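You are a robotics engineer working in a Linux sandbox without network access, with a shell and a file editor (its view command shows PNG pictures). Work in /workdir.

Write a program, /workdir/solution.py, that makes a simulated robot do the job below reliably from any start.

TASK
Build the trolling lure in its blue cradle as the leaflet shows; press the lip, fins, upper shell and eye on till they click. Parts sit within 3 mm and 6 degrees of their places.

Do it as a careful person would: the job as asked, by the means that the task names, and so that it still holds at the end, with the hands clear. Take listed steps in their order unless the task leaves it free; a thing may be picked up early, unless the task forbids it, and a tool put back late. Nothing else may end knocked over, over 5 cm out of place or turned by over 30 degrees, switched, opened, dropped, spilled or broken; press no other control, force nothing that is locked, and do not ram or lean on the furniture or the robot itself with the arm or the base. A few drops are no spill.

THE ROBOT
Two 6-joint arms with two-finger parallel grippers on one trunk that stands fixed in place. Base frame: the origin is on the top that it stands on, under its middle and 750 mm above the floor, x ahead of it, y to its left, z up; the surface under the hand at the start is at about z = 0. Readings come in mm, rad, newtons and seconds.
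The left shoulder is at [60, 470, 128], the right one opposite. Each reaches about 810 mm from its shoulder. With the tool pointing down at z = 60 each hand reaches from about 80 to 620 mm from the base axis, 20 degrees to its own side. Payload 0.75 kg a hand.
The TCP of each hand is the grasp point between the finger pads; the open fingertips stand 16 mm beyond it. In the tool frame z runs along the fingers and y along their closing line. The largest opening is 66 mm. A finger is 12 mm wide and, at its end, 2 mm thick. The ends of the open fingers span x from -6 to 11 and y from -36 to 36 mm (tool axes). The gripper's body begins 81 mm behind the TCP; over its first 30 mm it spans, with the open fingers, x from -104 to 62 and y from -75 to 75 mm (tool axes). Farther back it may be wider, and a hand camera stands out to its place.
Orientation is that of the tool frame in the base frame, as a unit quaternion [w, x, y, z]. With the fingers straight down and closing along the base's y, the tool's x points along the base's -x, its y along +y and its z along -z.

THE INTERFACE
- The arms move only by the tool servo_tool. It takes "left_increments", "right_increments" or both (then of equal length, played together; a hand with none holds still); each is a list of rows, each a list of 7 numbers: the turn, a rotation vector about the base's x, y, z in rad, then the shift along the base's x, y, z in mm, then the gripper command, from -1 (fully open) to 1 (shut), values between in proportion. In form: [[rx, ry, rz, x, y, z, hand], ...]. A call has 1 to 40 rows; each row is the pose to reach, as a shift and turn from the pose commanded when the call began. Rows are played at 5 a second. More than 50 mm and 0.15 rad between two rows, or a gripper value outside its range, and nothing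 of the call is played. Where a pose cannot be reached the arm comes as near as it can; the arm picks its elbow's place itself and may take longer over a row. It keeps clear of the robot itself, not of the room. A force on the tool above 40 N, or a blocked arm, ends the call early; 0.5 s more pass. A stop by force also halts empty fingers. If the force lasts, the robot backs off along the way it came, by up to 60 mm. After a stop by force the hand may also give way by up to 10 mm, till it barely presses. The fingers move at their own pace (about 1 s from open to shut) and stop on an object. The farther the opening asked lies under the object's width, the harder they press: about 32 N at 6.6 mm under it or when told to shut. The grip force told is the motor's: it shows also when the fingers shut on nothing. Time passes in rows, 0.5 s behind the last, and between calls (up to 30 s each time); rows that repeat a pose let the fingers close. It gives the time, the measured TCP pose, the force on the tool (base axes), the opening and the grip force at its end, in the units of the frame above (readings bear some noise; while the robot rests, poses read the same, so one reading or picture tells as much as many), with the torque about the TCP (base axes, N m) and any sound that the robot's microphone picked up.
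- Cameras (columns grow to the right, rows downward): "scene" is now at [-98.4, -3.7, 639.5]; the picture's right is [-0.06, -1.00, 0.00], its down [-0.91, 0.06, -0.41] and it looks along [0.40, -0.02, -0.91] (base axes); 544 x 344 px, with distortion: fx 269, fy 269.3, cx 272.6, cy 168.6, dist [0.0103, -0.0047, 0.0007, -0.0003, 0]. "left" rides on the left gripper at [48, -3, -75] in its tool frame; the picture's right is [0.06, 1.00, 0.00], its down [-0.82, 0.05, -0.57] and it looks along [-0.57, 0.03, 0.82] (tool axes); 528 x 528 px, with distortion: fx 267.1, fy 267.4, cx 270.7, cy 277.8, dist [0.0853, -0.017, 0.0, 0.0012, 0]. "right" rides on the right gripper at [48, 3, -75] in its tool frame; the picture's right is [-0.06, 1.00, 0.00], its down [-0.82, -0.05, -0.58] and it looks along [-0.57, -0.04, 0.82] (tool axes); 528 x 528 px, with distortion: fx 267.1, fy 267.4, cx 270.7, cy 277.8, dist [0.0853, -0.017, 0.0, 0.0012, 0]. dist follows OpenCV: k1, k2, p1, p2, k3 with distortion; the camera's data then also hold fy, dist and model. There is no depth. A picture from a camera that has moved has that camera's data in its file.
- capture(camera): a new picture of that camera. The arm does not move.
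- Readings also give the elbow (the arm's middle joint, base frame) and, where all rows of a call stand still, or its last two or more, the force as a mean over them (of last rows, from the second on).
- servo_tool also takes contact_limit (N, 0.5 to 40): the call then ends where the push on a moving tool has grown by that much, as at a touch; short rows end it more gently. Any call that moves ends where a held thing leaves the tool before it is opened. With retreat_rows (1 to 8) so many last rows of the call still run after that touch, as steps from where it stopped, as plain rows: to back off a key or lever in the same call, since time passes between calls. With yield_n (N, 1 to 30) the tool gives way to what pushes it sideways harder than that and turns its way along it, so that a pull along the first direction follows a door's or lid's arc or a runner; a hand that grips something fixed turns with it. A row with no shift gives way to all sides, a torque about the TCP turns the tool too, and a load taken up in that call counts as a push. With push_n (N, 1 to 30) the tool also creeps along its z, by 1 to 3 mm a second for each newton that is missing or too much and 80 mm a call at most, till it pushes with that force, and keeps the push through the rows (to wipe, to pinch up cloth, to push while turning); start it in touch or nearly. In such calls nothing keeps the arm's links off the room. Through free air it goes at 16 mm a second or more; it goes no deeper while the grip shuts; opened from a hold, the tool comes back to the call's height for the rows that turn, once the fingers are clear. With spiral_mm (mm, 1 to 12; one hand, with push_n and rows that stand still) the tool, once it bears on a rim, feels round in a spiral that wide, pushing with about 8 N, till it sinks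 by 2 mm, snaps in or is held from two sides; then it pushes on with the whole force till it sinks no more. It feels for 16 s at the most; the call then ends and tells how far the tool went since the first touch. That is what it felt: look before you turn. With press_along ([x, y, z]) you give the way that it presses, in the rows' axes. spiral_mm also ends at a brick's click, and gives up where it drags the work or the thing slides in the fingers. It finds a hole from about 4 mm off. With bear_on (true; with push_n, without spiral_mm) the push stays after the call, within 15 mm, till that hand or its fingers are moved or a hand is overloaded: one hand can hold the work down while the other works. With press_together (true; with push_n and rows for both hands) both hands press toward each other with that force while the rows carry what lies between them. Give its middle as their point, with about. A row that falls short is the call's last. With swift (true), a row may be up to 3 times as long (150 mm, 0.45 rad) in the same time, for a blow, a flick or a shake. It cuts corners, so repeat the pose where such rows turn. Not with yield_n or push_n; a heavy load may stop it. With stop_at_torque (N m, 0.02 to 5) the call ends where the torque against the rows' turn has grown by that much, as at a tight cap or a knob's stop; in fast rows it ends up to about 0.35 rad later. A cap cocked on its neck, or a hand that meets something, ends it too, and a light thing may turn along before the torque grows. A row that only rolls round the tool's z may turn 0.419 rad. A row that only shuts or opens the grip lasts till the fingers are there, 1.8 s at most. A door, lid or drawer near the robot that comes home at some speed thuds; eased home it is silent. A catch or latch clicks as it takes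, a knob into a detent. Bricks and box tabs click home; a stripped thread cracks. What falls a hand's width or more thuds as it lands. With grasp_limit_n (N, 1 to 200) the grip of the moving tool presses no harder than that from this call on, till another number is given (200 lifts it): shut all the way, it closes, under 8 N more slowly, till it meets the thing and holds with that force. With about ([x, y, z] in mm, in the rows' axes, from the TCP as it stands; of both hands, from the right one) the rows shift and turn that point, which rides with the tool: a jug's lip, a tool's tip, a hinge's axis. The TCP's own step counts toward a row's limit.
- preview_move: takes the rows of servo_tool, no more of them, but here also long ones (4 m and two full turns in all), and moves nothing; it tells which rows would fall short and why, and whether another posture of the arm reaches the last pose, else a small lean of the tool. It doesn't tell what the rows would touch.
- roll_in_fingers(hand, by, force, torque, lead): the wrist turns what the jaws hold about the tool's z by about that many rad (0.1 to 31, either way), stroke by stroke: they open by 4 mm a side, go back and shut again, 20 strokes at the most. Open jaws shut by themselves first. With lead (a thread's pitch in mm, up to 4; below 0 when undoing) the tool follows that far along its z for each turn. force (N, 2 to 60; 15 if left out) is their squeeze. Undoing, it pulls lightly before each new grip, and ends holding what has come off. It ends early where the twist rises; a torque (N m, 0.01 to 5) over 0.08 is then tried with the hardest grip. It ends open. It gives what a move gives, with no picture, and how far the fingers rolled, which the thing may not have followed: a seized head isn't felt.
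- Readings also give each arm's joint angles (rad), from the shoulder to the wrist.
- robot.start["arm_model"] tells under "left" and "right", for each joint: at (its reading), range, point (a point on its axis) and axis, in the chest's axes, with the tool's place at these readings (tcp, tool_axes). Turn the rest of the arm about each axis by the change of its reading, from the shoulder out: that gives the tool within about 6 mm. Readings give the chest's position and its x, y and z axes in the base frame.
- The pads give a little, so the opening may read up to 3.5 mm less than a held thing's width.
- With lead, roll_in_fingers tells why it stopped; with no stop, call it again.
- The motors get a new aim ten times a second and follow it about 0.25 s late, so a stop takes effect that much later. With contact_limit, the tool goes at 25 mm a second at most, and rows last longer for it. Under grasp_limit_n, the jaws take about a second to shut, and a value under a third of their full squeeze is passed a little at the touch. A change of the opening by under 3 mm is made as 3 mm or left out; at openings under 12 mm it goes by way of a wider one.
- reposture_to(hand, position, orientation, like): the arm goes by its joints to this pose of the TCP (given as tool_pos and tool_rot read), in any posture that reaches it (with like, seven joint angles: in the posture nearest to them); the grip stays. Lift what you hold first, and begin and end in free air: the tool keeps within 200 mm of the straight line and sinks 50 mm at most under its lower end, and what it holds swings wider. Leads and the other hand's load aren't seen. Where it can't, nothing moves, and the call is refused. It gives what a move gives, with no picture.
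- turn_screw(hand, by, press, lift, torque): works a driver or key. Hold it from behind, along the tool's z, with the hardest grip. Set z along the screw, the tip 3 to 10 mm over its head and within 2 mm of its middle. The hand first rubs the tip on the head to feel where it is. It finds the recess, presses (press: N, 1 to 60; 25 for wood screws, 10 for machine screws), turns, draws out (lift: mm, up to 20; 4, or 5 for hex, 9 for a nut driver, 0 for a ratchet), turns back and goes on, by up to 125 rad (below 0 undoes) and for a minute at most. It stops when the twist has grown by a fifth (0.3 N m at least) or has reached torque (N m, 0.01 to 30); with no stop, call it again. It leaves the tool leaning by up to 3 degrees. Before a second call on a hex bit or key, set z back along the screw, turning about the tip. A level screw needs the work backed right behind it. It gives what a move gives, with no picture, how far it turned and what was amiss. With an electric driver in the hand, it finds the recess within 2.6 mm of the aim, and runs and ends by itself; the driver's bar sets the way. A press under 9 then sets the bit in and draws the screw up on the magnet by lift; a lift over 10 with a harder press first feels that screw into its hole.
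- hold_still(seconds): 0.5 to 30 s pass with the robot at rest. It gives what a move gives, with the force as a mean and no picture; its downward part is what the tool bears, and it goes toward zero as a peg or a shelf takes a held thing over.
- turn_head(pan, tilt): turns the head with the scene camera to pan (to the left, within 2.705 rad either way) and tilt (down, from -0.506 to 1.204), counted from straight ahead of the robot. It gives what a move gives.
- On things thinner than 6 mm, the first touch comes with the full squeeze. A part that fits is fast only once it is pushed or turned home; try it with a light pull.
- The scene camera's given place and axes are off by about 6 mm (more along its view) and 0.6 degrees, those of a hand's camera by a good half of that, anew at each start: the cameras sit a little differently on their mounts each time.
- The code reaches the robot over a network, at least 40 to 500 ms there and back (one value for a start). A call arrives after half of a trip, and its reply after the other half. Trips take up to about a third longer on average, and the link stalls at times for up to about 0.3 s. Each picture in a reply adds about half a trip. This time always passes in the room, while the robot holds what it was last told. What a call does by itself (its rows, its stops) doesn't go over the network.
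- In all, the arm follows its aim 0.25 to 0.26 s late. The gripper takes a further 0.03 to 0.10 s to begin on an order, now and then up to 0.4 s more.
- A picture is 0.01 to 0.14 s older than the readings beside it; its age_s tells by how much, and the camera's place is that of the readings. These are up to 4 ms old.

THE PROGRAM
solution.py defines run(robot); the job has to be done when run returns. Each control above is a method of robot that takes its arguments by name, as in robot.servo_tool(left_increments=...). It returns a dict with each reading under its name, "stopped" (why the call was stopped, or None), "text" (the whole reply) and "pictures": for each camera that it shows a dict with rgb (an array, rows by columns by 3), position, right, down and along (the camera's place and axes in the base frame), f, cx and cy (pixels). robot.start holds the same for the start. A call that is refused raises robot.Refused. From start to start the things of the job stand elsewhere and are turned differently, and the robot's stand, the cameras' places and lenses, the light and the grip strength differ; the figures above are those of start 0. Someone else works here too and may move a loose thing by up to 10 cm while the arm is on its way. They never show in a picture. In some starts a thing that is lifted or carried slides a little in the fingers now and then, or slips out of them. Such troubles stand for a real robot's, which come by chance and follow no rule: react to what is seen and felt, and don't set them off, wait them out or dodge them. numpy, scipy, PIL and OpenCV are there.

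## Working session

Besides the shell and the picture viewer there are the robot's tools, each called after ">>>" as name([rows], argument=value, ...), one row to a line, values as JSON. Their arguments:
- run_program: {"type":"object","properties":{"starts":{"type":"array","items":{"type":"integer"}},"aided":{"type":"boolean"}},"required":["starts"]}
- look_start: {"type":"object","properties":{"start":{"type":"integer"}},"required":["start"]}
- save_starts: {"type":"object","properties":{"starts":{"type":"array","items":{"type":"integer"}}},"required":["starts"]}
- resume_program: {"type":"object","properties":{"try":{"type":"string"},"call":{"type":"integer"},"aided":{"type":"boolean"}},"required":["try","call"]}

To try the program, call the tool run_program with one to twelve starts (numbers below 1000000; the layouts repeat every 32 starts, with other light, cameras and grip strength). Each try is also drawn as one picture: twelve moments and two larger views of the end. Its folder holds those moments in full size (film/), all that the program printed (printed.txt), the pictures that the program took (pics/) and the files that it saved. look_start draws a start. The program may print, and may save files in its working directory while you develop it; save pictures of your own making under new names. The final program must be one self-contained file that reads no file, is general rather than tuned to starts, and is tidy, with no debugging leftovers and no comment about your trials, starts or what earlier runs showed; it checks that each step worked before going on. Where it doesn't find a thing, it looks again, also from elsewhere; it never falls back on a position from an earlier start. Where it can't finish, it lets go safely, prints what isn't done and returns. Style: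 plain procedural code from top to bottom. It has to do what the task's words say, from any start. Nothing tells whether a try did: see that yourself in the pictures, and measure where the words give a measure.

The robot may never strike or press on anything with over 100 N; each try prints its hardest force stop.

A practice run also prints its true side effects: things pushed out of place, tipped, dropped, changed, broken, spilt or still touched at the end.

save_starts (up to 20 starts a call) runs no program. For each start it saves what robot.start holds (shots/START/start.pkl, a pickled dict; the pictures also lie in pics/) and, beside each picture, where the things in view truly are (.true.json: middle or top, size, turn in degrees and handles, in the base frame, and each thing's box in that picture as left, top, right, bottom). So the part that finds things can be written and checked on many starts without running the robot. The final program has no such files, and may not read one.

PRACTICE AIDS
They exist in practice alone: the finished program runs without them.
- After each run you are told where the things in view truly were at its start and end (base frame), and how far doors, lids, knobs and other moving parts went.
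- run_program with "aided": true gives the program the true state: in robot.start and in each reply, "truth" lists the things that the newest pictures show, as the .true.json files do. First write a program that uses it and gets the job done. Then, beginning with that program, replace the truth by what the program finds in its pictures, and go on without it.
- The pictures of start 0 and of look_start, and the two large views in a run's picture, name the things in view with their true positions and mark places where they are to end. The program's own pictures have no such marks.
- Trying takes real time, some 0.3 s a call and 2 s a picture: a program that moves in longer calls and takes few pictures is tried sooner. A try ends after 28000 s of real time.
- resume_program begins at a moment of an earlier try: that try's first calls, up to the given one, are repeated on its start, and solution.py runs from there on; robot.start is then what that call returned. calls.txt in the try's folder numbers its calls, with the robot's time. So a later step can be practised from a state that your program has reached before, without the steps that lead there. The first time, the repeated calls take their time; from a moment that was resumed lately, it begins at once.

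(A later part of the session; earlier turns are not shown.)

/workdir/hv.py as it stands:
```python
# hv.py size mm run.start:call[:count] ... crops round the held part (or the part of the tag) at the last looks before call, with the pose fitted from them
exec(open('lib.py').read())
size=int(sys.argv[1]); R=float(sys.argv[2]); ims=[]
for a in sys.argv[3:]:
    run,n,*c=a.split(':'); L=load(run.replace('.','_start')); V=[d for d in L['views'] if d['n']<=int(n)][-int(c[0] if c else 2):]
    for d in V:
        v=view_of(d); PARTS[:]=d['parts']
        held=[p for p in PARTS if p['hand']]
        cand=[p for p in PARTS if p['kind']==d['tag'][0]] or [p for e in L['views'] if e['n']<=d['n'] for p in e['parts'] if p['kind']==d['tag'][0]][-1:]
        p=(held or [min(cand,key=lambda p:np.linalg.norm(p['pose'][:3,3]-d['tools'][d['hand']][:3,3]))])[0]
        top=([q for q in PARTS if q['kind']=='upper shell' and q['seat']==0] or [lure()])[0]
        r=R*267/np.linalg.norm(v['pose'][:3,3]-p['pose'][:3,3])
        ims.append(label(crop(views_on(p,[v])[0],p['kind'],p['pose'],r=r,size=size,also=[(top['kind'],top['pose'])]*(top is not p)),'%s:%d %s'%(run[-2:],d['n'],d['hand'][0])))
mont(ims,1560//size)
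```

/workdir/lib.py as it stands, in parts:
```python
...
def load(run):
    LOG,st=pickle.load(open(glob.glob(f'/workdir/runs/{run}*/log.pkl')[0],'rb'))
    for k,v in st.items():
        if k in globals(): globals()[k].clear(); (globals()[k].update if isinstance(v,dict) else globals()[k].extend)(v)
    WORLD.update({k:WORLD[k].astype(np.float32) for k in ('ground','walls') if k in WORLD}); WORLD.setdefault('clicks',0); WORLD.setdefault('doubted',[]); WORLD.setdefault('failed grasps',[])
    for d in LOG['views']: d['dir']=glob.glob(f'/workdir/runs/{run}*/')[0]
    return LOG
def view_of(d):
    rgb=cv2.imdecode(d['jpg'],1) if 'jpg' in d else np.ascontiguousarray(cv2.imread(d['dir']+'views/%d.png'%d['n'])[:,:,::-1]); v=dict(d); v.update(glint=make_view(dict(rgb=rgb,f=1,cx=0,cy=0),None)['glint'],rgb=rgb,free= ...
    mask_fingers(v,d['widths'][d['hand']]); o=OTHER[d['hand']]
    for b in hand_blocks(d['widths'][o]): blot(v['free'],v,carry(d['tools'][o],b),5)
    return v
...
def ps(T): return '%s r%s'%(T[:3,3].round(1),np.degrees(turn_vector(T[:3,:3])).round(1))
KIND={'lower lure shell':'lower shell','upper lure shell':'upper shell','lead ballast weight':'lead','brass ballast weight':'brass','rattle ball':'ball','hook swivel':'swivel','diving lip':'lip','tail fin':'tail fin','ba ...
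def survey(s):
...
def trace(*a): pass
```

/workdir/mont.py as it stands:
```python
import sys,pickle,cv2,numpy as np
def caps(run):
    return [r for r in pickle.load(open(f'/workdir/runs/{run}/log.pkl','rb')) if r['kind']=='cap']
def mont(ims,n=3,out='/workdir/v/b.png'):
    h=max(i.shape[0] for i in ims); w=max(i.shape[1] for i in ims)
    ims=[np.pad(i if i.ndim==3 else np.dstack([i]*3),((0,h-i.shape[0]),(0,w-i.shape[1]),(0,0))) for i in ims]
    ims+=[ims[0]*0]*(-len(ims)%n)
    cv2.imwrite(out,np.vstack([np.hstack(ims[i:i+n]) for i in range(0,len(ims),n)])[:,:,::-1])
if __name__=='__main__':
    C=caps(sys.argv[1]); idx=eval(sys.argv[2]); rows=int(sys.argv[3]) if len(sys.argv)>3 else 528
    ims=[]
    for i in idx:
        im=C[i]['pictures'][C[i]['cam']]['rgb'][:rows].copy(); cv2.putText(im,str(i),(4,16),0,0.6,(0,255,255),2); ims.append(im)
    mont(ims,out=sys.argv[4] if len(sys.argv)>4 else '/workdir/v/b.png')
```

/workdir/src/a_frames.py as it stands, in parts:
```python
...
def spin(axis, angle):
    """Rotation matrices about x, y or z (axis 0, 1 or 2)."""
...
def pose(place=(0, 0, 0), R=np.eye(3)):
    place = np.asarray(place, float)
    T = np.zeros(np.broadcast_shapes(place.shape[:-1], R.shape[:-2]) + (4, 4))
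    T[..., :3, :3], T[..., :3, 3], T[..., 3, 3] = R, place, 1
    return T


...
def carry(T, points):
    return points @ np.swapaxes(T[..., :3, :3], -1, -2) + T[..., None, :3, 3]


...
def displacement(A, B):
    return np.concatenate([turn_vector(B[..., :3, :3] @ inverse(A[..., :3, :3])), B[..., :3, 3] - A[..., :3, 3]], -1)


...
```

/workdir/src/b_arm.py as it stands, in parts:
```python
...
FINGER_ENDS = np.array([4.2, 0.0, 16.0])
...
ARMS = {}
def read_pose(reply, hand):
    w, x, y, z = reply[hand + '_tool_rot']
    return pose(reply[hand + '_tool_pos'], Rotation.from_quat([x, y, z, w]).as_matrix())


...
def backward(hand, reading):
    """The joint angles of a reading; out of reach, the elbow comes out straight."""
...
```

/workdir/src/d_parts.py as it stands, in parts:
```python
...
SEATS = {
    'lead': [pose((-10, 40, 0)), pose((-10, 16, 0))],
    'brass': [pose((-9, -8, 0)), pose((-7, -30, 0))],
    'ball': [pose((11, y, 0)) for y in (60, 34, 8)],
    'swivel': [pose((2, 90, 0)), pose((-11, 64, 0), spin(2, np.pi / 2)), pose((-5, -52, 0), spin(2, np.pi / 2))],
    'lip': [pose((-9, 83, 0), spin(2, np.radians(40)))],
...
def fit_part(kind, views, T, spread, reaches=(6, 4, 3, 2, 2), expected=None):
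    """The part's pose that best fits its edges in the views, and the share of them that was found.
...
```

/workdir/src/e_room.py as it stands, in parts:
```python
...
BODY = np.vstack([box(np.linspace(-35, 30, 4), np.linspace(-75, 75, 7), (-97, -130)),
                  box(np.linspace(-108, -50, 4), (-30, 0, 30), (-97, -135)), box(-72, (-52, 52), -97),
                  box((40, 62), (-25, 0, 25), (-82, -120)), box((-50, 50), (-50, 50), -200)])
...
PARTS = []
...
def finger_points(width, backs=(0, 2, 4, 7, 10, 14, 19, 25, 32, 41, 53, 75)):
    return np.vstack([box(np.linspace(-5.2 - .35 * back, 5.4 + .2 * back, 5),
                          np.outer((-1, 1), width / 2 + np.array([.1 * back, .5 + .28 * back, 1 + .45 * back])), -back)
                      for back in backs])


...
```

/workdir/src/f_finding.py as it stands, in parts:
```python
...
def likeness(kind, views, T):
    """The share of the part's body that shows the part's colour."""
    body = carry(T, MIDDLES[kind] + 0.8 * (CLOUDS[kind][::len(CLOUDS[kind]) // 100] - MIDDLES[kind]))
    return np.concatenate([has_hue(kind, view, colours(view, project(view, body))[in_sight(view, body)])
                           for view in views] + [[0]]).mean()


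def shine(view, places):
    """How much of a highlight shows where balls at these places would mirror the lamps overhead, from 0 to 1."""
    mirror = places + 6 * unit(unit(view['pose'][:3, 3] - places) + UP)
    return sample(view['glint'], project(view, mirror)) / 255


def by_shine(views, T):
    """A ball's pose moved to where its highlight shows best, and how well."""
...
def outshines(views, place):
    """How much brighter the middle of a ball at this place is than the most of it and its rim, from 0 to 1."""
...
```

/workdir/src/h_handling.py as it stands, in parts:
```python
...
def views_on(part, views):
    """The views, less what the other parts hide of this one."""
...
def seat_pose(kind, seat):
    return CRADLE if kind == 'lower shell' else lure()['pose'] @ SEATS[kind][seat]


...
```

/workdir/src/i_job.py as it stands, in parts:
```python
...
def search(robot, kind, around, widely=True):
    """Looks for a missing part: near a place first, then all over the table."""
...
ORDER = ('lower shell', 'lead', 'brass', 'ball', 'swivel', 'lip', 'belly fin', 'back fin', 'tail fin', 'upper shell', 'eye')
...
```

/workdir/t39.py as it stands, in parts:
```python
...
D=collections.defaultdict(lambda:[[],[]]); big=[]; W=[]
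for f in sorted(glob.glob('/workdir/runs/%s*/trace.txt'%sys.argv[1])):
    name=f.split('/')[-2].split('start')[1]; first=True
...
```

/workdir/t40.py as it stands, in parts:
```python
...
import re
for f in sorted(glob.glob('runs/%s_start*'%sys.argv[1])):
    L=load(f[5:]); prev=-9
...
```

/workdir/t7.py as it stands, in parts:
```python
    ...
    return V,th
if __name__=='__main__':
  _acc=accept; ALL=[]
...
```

View /workdir/runs/023_start32/film.png

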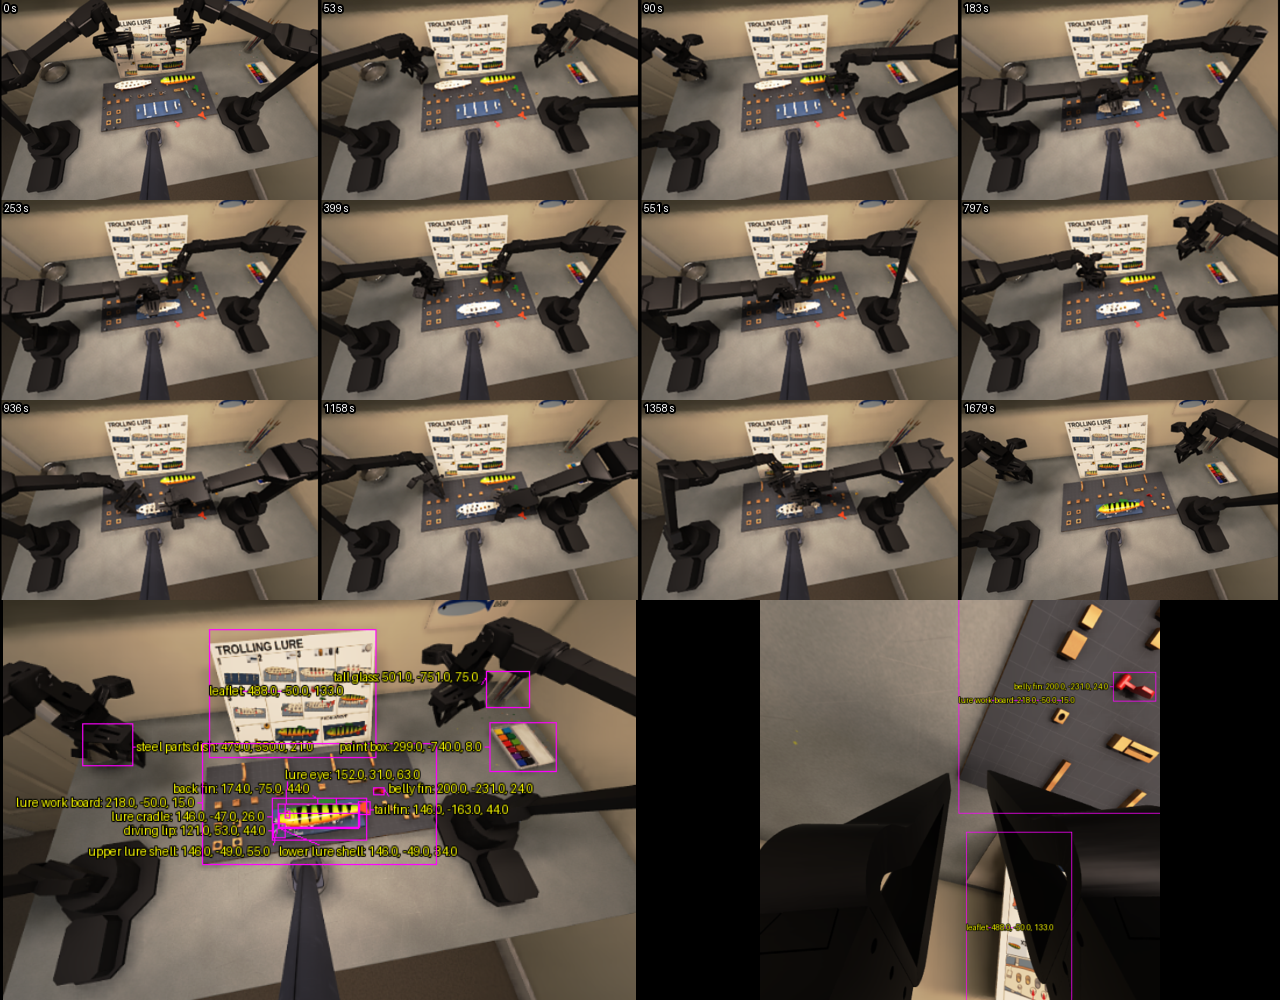

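```bash
cd /workdir; cat > t41.py <<'E'
exec(open('lib.py').read())
import re
ev=[];ok=[]
C=np.vstack([BODY,finger_points(30,(0,25,50))])
for f in sorted(glob.glob('runs/02[13]_start*')):
    L=load(f[5:]); prev=-9
    for c in L['calls']:
        if c[1]!='servo_tool': continue
        h='left' if 'left_increments' in c[2] else 'right'; T=read_pose(c[3],h)@pose(FINGER_ENDS); P=carry(T,C); sh=ARMS[h]['shoulder']
        r0=np.hypot(P[:,0],P[:,1]); i=r0.argmin(); r1=np.hypot(*(P-sh)[:,:2].T); j=r1.argmin()
        row=(r0[i],*P[i],*C[i],r1[j],P[j,2],*C[j],backward(h,read_pose(c[3],h))[2])
        m=re.search(r"robot's body",c[3].get('text',''))
        if m and c[0]-prev>3: ev.append(row)
        if m: prev=c[0]
        elif c[0]-prev>1: ok.append(row)
np.set_printoptions(precision=0)
ev,ok=np.array(ev),np.array(ok)
print('post',ev[ev[:,0]<150][:,:7]); o=ok[ok[:,0].argsort()]; o=o[np.unique((o[:,:4]/12).round(),axis=0,return_index=True)[1]]; print(o[o[:,0].argsort()][:14,:7])
ev[:,-1]*=100;ok[:,-1]*=100
print('base',ev[ev[:,0]>150][:,7:]); o=ok[np.unique((ok[:,7:9]/8).round(),axis=0,return_index=True)[1]]; print(o[o[:,7].argsort()][:10,7:])
E
python3 t41.py
```

```text
post [[   7.   -5.   -5.  208.  -13.  -75. -130.]
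 [  14.   14.   -2.  170.   30.   75.  -97.]
 [  27.   15.  -23.  275.   50.   50. -200.]
 [  16.   15.   -4.  145. -108.  -30. -135.]
 [   7.   -7.   -0.  171.  -35.  -75.  -97.]
 [   8.   -3.    8.  354.  -69.  -30. -135.]
 [  13.   13.    3.  223.   30.   75. -130.]
 [  13.   13.   -4.  191.   30.   75.  -97.]
 [   8.    3.    8.  138. -108.  -30. -135.]
 [   8.    3.    7.  141. -108.  -30. -135.]]
[[   6.   -3.    5.  358.  -69.  -30. -135.]
 [   6.    6.   -1.  158. -108.  -30.  -97.]
 [   6.    6.   -0.  139. -108.  -30.  -97.]
 [   6.    5.    3.  226.    8.  -75. -130.]
 [   6.    5.    4.  175.   30.  -75.  -97.]
 [   6.   -5.    4.  207.  -35.  -75. -130.]
 [   7.    7.   -1.  137. -108.  -30.  -97.]
 [   7.   -4.    6.  207.  -35.  -75. -130.]
 [   7.    4.    6.  131. -108.  -30. -135.]
 [   8.    4.    6.  149.   30.  -75.  -97.]
 [   8.    7.   -3.  162. -108.  -30.  -97.]
 [   8.    8.   -2.  181. -108.  -30. -135.]
 [   8.   -8.   -1.  186.  -35.  -75. -130.]
 [   9.   -9.   -1.  189.  -35.  -75. -130.]]
base [[  95.  175.   30.  -75.  -97.  231.]
 [ 105.  157.   62.   25.  -82.  227.]
 [  97.  179.   30.   75.  -97.  231.]
 [  96.  175.   30.  -75.  -97.  231.]
 [  97.  176.   30.  -75.  -97.  230.]
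 [ 110.   74.    5.   16.    0.  221.]
 [  96.  176.   30.  -75.  -97.  231.]
 [ 105.  159.   62.   25.  -82.  227.]
 [ 104.  121.  -13.  -75. -130.  253.]
 [  89.  120.  -35.   75. -130.  252.]
 [  85.  120.   30.  -75. -130.  254.]]
[[  79.  232.   62.    0.  -82.  218.]
 [  79.  169.   62.    0.  -82.  235.]
 [  80.  246.   30.  -75. -130.  225.]
 [  82.  175. -108.  -30. -135.  244.]
 [  82.  143.   62.  -25. -120.  251.]
 [  83.  158.   62.  -25. -120.  248.]
 [  83.  155.   62.  -25. -120.  248.]
 [  84.  236.   30.   75.  -97.  218.]
 [  84.  253.   62.  -25. -120.  222.]
 [  84.  171.   30.   75.  -97.  234.]]
```

```bash
cd /workdir; cat > t41.py <<'E'
exec(open('lib.py').read())
import re
ev=[];ok=[]
C=np.vstack([BODY,finger_points(30,(0,25,50))])
for f in sorted(glob.glob('runs/02[13]_start*')):
    L=load(f[5:]); prev=-9
    for c in L['calls']:
        if c[1]!='servo_tool': continue
        h='left' if 'left_increments' in c[2] else 'right'; T=read_pose(c[3],h)@pose(FINGER_ENDS); q=backward(h,read_pose(c[3],h))
        if q[2]<2.0: continue
        P=carry(T,C); sh=ARMS[h]['shoulder']; u=(spin(2,q[0])@spin(1,q[1]))[:,2]
        d=np.linalg.norm(P-sh,axis=1); t=np.clip((P-sh)@u,0,300); e=np.linalg.norm(P-sh-t[:,None]*u,axis=1); i=e.argmin()
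        row=(e[i],t[i],*C[i],d.min(),*C[d.argmin()],*(q*100))
        m=re.search(r"robot's body",c[3].get('text',''))
        if m and c[0]-prev>3: ev.append(row)
        if m: prev=c[0]
        elif c[0]-prev>3: ok.append(row)
np.set_printoptions(precision=0)
ev,ok=np.array(ev),np.array(ok); print(ARMS['left']['links'])
print(ev); o=ok[np.unique((ok[:,:2]/6).round(),axis=0,return_index=True)[1]]; print(o[o[:,0].argsort()][:9])
E
python3 t41.py
```

```text
[306. 300. 200.]
[[ 103.   25.   30.  -75.  -97.  106.   30.  -75.  -97.  -69.  -23.  231.    9.  127.   72.]
 [ 105.   26.   62.   25.  -82.  109.   62.   25.  -82.  -88.   -3.  227.  -16.  139.    7.]
 [ 106.   27.   30.   75.  -97.  110.   30.   75.  -97.   70.  -24.  231.   -7.  128.  -69.]
 [ 104.   25.   30.  -75.  -97.  107.   30.  -75.  -97.  -75.  -22.  231.   14.  128.   65.]
 [ 105.   26.   30.  -75.  -97.  108.   30.  -75.  -97.  -75.  -22.  230.   15.  128.   66.]
 [ 108.   52.   62.   25.  -82.  120.   62.   25.  -82. -133.    8.  221.    9.  150.  -49.]
 [ 104.   26.   30.  -75.  -97.  107.   30.  -75.  -97.  -70.  -22.  231.    9.  126.   75.]
 [ 106.   28.   62.   25.  -82.  110.   62.   25.  -82.  -89.   -3.  227.  -15.  140.    7.]
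 [ 104.    0.  -13.  -75. -130.  104.  -13.  -75. -130.   -7.  -14.  253.   83.   86.   72.]
 [  90.    0.  -35.   75. -130.   90.  -35.   75. -130.  -12.  -13.  252.  -46.   79. -127.]
 [  85.    0.   30.  -75. -130.   85.   30.  -75. -130.  -20.  -16.  254.  -45.   75.  175.]]
[[  83.    0.  -72.  -52.  -97.   83.  -72.  -52.  -97.   73.  -30.  244.   -9.   95.  251.]
 [  87.    0.  -72.  -52.  -97.   87.  -72.  -52.  -97.   68.  -24.  247.   -7.   87.  245.]
 [  88.   15.   62.    0.  -82.   89.   62.    0.  -82.  126.  -31.  235.    4.  133.   -5.]
 [  93.   20.   30.   75.  -97.   95.   30.   75.  -97.  127.  -27.  234.  -22.  124.  -74.]
 [  94.    0.  -72.  -52.  -97.   94.  -72.  -52.  -97.   68.  -17.  248.   -7.   80.  246.]
 [  96.   19. -108.   30.  -97.   98. -108.   30.  -97.  161.  -31.  231.   -1.  111. -254.]
 [ 102.   12.   30.   75.  -97.  102.   30.   75.  -97.  125.  -27.  234.  -22.  124.  -49.]
 [ 102.   28.   30.  -75.  -97.  106.   30.  -75.  -97.  108.  -22.  230.   18.  127.   79.]
 [ 103.    0.   30.   75.  -97.  103.   30.   75.  -97.   66.  -22.  240.   -3.  102.  -71.]]
```

```bash
cd /workdir
cat > t42.py <<'E'
# collect check views (after let go) and evaluate presence scores for filled and empty seats
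exec(open('lib.py').read())
import collections,re
def pairs(run):
    for f in sorted(glob.glob('runs/%s_start*'%run)):
        L=load(f[5:]); ns=[int(l.split()[0]) for l in open(f+'/trace.txt') if l.split()[1]=='seat']
        for n in ns:
            D=[d for d in L['views'] if d['n']<=n][-2:]; PARTS[:]=D[1]['parts']; yield f[-2:],n,D[1]['tag'],[view_of(d) for d in D]
def measure(part,V):
    kind,T=part['kind'],part['pose']; V=views_on(part,V)
    if kind=='ball':
        F,g=by_shine(V,T); return g*outshines(V,F[:3,3]),np.linalg.norm(F[:3,3]-T[:3,3]),np.mean([shine(v,T[None,:3,3])[0] for v in V]),outshines(V,T[:3,3])
    F,s=fit_part(kind,V,T,[.02]*3+[.5,.5,.7],(3,2,2)); return s,np.linalg.norm(displacement(T,F)[3:]),likeness(kind,V,F)
if __name__=='__main__':
    R=collections.defaultdict(list); order=[(k,s) for k in ORDER for s in range(len(SEATS.get(k,[0])))]
    for name,n,tag,V in pairs(sys.argv[1]):
        if tag[0]=='lower shell': continue
        p=[p for p in PARTS if (p['kind'],p['seat'])==tag][0]; R[tag[0],1].append((measure(p,V),name,n))
        i=order.index(tag)+1
        if i<len(order):
            k,s=order[i]; R[k,0].append((measure(dict(kind=k,seat=s,pose=seat_pose(k,s),hand=None),V),name,n))
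    for (k,pos),r in sorted(R.items()):
        r.sort(key=lambda x:x[0][0]*(1 if pos else -1)); print(k,pos,len(r),np.median([x[0] for x in r],0),*['%s:%d%s'%(x[1],x[2],np.array(x[0])) for x in r[:4]])
E
python3 t42.py 023 | sed 's/0\././g'
```

```text
back fin 0 12 [.04 .11 .  ] 34:674[.09 .06 .  ] 45:643[.08 .11 .  ] 36:819[.06 .05 .  ] 35:775[.04 .11 .02]
back fin 1 15 [.59 .41 .9 ] 36:858[.46 .6  .44] 33:778[.47 .35 .9 ] 40:778[.54 .62 .74] 37:865[.54 .69 .86]
ball 0 36 [.   5.02 .   .  ] 34:277[.09 5.22 .   .  ] 37:351[.05 5.02 .04 .  ] 37:387[.01 5.1  .   .  ] 35:355[.01 5.   .02 .  ]
ball 1 36 [.86 1.12 .81 1.  ] 32:466[.   7.07 .8  1.  ] 41:545[.   7.07 .   .  ] 39:451[.13 2.5  .58 .82] 37:387[.29 1.8  .04 .44]
belly fin 0 15 [. . .] 41:1140[.09 .12 .01] 37:727[.07 .11 .  ] 36:774[.07 .03 .  ] 37:709[.03 .31 .  ]
belly fin 1 12 [.67 .44 .88] 41:1207[.46 .18 .87] 37:810[.55 .68 .88] 35:775[.65 .38 .88] 34:674[.65 .5  .62]
brass 0 23 [.06 .24 .  ] 38:242[.18 .29 .  ] 35:277[.16 .44 .  ] 43:337[.13 .51 .  ] 40:201[.11 .33 .  ]
brass 1 24 [.48 .31 .75] 40:239[.37 .45 .75] 41:281[.38 .21 .72] 43:374[.41 .43 .35] 37:316[.42 .24 .77]
eye 0 15 [.03 .14 .  ] 34:1080[.08 .16 .01] 38:777[.07 .1  .01] 36:936[.06 .26 .  ] 33:1068[.05 .32 .  ]
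eye 1 15 [.52 .89 .85] 37:1205[.24 .69 .79] 40:1048[.38 .56 .86] 40:1031[.47 .58 .9 ] 33:1114[.47 .73 .85]
lead 0 12 [.08 .18 .88] 43:184[.21 .16 .94] 38:151[.18 .35 .87] 32:173[.16 .28 .79] 33:181[.13 .27 .91]
lead 1 23 [.6  .48 1.  ] 40:154[.24 .63 1.  ] 35:189[.29 .29 1.  ] 45:165[.5  .54 1.  ] 36:217[.56 .59 .99]
lip 0 12 [.08 .11 .43] 34:530[.18 .12 .58] 41:1083[.16 .13 .  ] 36:563[.15 .06 .97] 35:624[.13 .13 .42]
lip 1 15 [.56 .51 .99] 37:709[. . .] 35:734[.08 .06 1.  ] 35:709[.08 .23 .99] 35:682[.31 .39 .99]
swivel 0 36 [.19 .2  .91] 32:466[.62 .26 .79] 40:576[.61 .4  .89] 38:411[.6  .23 .85] 35:428[.59 .42 .78]
swivel 1 36 [.58 .27 .96] 33:551[.4  .49 1.  ] 37:524[.4  .25 1.  ] 35:624[.42 .18 .99] 35:499[.43 .14 .99]
tail fin 0 15 [.04 .22 .  ] 39:747[.09 .38 .  ] 40:778[.08 .15 .  ] 43:805[.08 .27 .  ] 38:675[.07 .16 .  ]
tail fin 1 12 [.71 .66 .83] 37:1058[.52 .88 .51] 36:893[.66 1.02 .73] 33:1014[.67 .32 .56] 41:1328[.69 .65 .94]
upper shell 0 12 [.08 .17 .01] 38:727[.11 .28 .01] 33:1014[.1  .27 .01] 45:813[.1  .21 .01] 39:794[.09 .12 .01]
upper shell 1 15 [.63 .88 .63] 37:1123[.26 .64 .63] 38:777[.34 .88 .43] 35:1071[.41 .5  .65] 32:1017[.55 1.51 .48]
```

```bash
cd /workdir; python3 - <<'E'
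exec(open('lib.py').read())
for f in sorted(glob.glob('runs/023_start*')):
    L=load(f[5:]); off=L['offset']; S={}; H={}
    for d in L['views']:
        for t in d['truth']:
            c=np.array(t['centre'])-off
            if t['name']=='hook swivel':
                if c[2]>42 and c[2]<46 and c[0]<-60 and not any(p['hand'] and p['kind']=='swivel' for p in d['parts']):
                    k=0 if c[1]>90 else 1 if c[1]>0 else 2; S.setdefault(k,[]); v=(int(t['tilt']),d['tag'][0][:2])
                    if not S[k] or abs(S[k][-1][0]-v[0])>1: S[k].append(v)
                elif c[2]>50: H[d['tag']]=int(t['tilt'])
    print(f[-2:],[' '.join('%d%s'%v for v in S[k]) for k in sorted(S)],list(H.values()))
print([t for t in L['truth0'] if t['name']=='hook swivel'][0])
E
python3 hv.py 250 28 023.40:476 023.41:1083 023.33:551 023.40:470 023.41:1075 023.32:466
```

```text
32 ['0sw', '7sw 0li', '23sw 30li'] [2, 3, 2]
33 ['9sw 5li 0be', '22sw 26li 30be', '20sw 24li 27be 30ba'] [4, 3, 2]
34 ['0sw', '0sw', '0sw'] [3, 3, 3]
35 ['0sw 25up 0up', '3sw 0sw 7up 0up', '0sw 7up 0up'] [2, 3, 3]
36 ['0sw', '0sw', '0sw'] [1, 3, 3]
37 ['0sw 3li 0li', '0sw 3li 0li', '0sw'] [3, 2, 1]
38 ['0sw', '0sw', '0sw'] [1, 2, 4]
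39 ['0sw', '17sw 19be 22ba 24ta 26up 30up', '0sw'] [3, 3, 3]
40 ['17sw 0li', '0sw', '0sw'] [2, 2, 4]
41 ['0sw', '0sw', '20sw 22li 29be'] [3, 3, 3]
43 ['0sw', '0sw', '9sw 7be 0be'] [3, 3, 0]
45 ['0sw', '30sw', '0sw'] [3, 3, 3]
{'name': 'hook swivel', 'centre': [290.0, 88.0, 23.0], 'size': [36.0, 12.0, 10.0], 'yaw': -90.0, 'tilt': 0, 'foot_top_z': [18.0, 28.0]}
```

View /workdir/v/b.png

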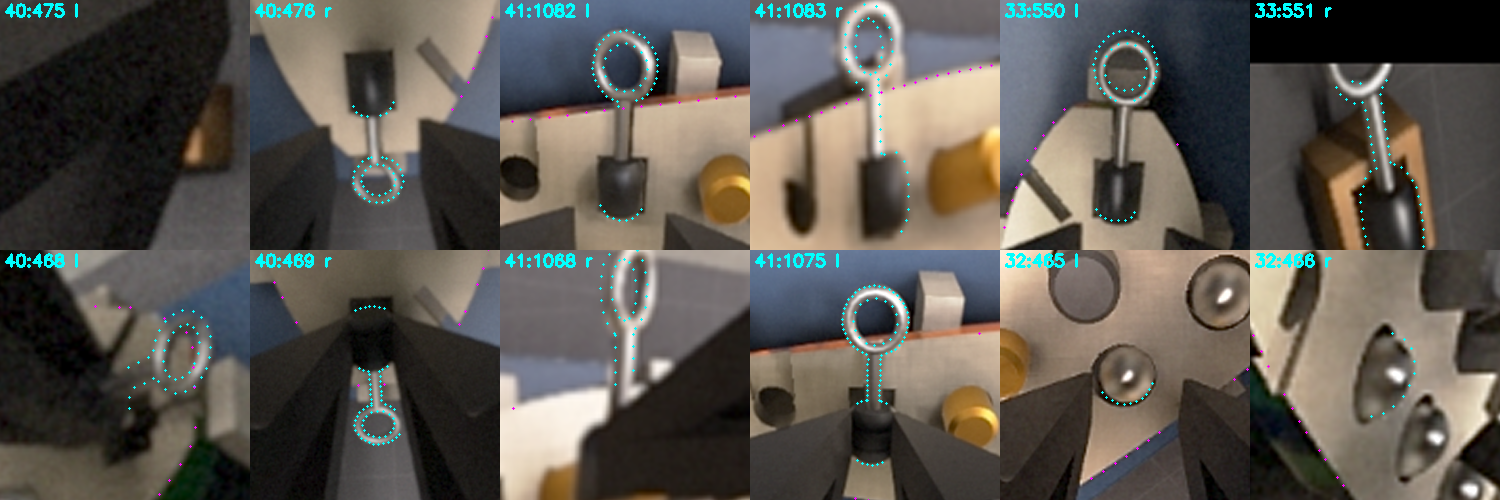

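```bash
cd /workdir
sed -n 140,264p src/c_sight.py
```

```text
    return at + normal * offset[:, None], weight * (score[best] > 0)


def fit_camera(view, edges, expected, doubt, reaches):
    """Moves the view till the edges lie on those in its picture; tells how sure that is and the share found."""
    prior = np.linalg.inv(doubt)
    for reach in reaches:
        at, normal = image_normals(view, *edges[:3])
        use = (sample(view['free'], at, False) > 0) & ((edges[3] != LINE) | (reach < 5))
        if use.sum() < 12:
            return np.zeros((6, 6)), 0.0, 0.0
        points, normal, bright = edges[0][use], normal[use], edges[3][use]
        found, weight = find_edges(view, at[use], normal, bright, reach)
        for _ in range(3):
            miss, J = slopes(lambda d: ((project(view, points, nudged(view['pose'], d)) - found) * normal).sum(-1),
                             np.zeros(6), POSE_NOISE / 10)
            W = weight / (1 + (4 * miss / reach) ** 2) ** 2 * 8 / reach
            H = J.T @ (J * W[:, None])
            view['pose'] = nudged(view['pose'], -np.linalg.solve(
                H + prior, J.T @ (W * miss) + prior @ gap(expected, view['pose'])))
    agree = (weight / (1 + (miss / 0.7) ** 2))[bright != LINE].sum()
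    return H, agree, agree / max((bright != LINE).sum(), 1)


def rough_camera_poses(view, count=6):
    """Turns of the camera that bring the wooden and blue edges near those in the picture."""
    at, normal = image_normals(view, KIT_POINTS, np.cross(UP, KIT_OUTWARD), KIT_OUTWARD)
    use = (KIT_WARM != 0) & (np.abs(at - view['centre']).max(1) < 290)
    warmth = cv2.GaussianBlur(view['rgb'][..., 0].astype(np.float32) - view['rgb'][..., 2], (0, 0), 3)
    rise = np.dstack([cv2.Sobel(warmth, cv2.CV_32F, *k) * view['free'] for k in ((1, 0), (0, 1))])
    J = slopes(lambda d: project(view, KIT_POINTS[use], view['pose'] @ pose(R=turn(d))), np.zeros(3), np.full(3, .01))[1]
    angles = np.radians(np.arange(-8.8, 8.9, 0.8))
    turns = np.stack(np.meshgrid(angles, angles, angles[1::2]), -1).reshape(-1, 3)
    fall = -(sample(rise, at[use] + np.einsum('nca,ka->knc', J, turns), False) * normal[use]).sum(-1)
    score = np.tanh(fall * KIT_WARM[use] / 25).sum(1)
    best = []
    for _ in range(count):
        best.append(turns[score.argmax()])
        score[np.abs(turns - best[-1]).max(1) < 0.03] = -np.inf
    return view['pose'] @ pose(R=turn(best))


def loosened(certainty):
    """The certainty of a camera's pose, allowing for what no model of the arm holds."""
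    noise = np.diag(POSE_NOISE ** 2)
    return np.linalg.inv(np.linalg.inv(certainty + np.linalg.inv(noise) / 1e4) + noise)


def look(robot, hand):
    """A picture of the hand's camera with its true pose. Each one improves the arm's calibration."""
    arm = ARMS[hand]
    picture, q = robot.capture(camera=hand)['pictures'][hand], arm['q']
    expected = lens_pose(hand, q, arm['calibration'])
    view = make_view(picture, expected)
    view['hand'], view['tool'] = hand, inverse(nudged(arm['mount'], arm['calibration'][15:21]))
    mask_fingers(view, arm['width'])
    for block in hand_blocks(ARMS[OTHER[hand]]['width']):
        blot(view['free'], view, carry(tool(OTHER[hand]), block), 5)
    free, view = view['free'], without(view, PARTS, 7)
    J = slopes(lambda c: gap(expected, lens_pose(hand, q, c)), arm['calibration'], CALIBRATION_SPREAD / 100)[1]
    doubt = J @ arm['doubt'] @ J.T + np.diag(POSE_NOISE ** 2)
    edges = KIT_POINTS, np.cross(UP, KIT_OUTWARD), KIT_OUTWARD, KIT_BRIGHT
    blur = np.sqrt(np.trace(doubt[:3, :3]) + np.trace(doubt[3:, 3:]) / expected[2, 3] ** 2) * view['focal'][0]
    fits = []
    for start in [expected] + (list(rough_camera_poses(view)) if blur > 6 else []):
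        view['pose'] = start
        reaches = (12, 8, 5, 3, 2) if blur > 3 else (4, 3, 2)
        fits.append((*fit_camera(view, edges, expected, doubt, reaches), view['pose']))
    certainty, agree, view['share'], view['pose'] = max(fits, key=lambda fit: fit[1])
    if blur > 3 and (agree < 50 or view['share'] < 0.45):
        view['pose'] = expected
    elif agree > 15:
        arm['sightings'].append((q, view['pose'], loosened(certainty)))
        calibrate(hand)
    return dict(view, free=free)


def mask_fingers(view, width):
    """Leaves out of the view's free part what the camera's own fingers hide, and the picture's rim."""
    view['free'][:6] = view['free'][-6:] = view['free'][:, :6] = view['free'][:, -6:] = 0
    for block in hand_blocks(width, [FINGER_BLOCKS[0], box((-28, 20), (6, 85), (-53, -80))])[:4]:
        blot(view['free'], dict(view, pose=inverse(view['tool'])), block,
             6 if ARMS[view['hand']]['mount certainty'].any() else 30)


FINGER_BLOCKS = [np.vstack([box((-5.3, 5.5), (0, 1), 0), box((-24, 16.5), (5, 24), -53)]),
                 box((-28, 20), (6, 40), (-53, -97))]
BODY_BLOCKS = [box((-35, 30), (-75, 75), (-97, -130)), box((-108, -35), (-52, 52), (-97, -135)),
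               box((30, 62), (-25, 25), (-82, -120)), box((-45, 45), (-45, 45), (-130, -220))]


def hand_blocks(width, finger=FINGER_BLOCKS):
    return [(block + [0, width / 2, 0]) * [1, side, 1] for block in finger for side in (1, -1)] + BODY_BLOCKS


def finger_edges(width):
    """The fingers' outline as their own camera sees it."""
    rows = []
    for side in (1, -1):
        rows += [[5.5 + .207 * back, side * (width / 2 - .7 + .432 * back), -back, .207, side * .432, -1, 1, side, 0]
                 for back in np.arange(3, 32, 2)]
        if width > 8:
            rows += [[-5.25 - .349 * back, side * (width / 2 + .098 * back), -back, -.349, 0, -1, 0, -side, 0]
                     for back in np.arange(2, 36, 3)]
            rows += [[x, side * width / 2, 0, 1, 0, 0, 0, -side, 0] for x in np.arange(-4, 4, 1.5)]
    rows = np.array(rows)
    return rows[:, :3], rows[:, 3:6], rows[:, 6:], -np.ones(len(rows))


def measure_fingers(view, hand):
    """Learns from a picture of the empty fingers where their camera sits; tells the share of them found."""
    arm = ARMS[hand]
    expected = inverse(view['tool'])
    doubt = arm['doubt'][15:21, 15:21] + np.diag(POSE_NOISE ** 2)
    view = dict(view, pose=expected, free=np.ones_like(view['free']))
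    certainty, _, share = fit_camera(view, finger_edges(arm['width']), expected, doubt, (10, 6, 4, 3, 2))
    if share > 0.5:
        certainty = loosened(certainty)
        total = arm['mount certainty'] + certainty
        arm['mount error'] += np.linalg.solve(total, certainty @ (gap(arm['mount'], view['pose']) - arm['mount error']))
        arm['mount certainty'] = total
        calibrate(hand)
    return share
```

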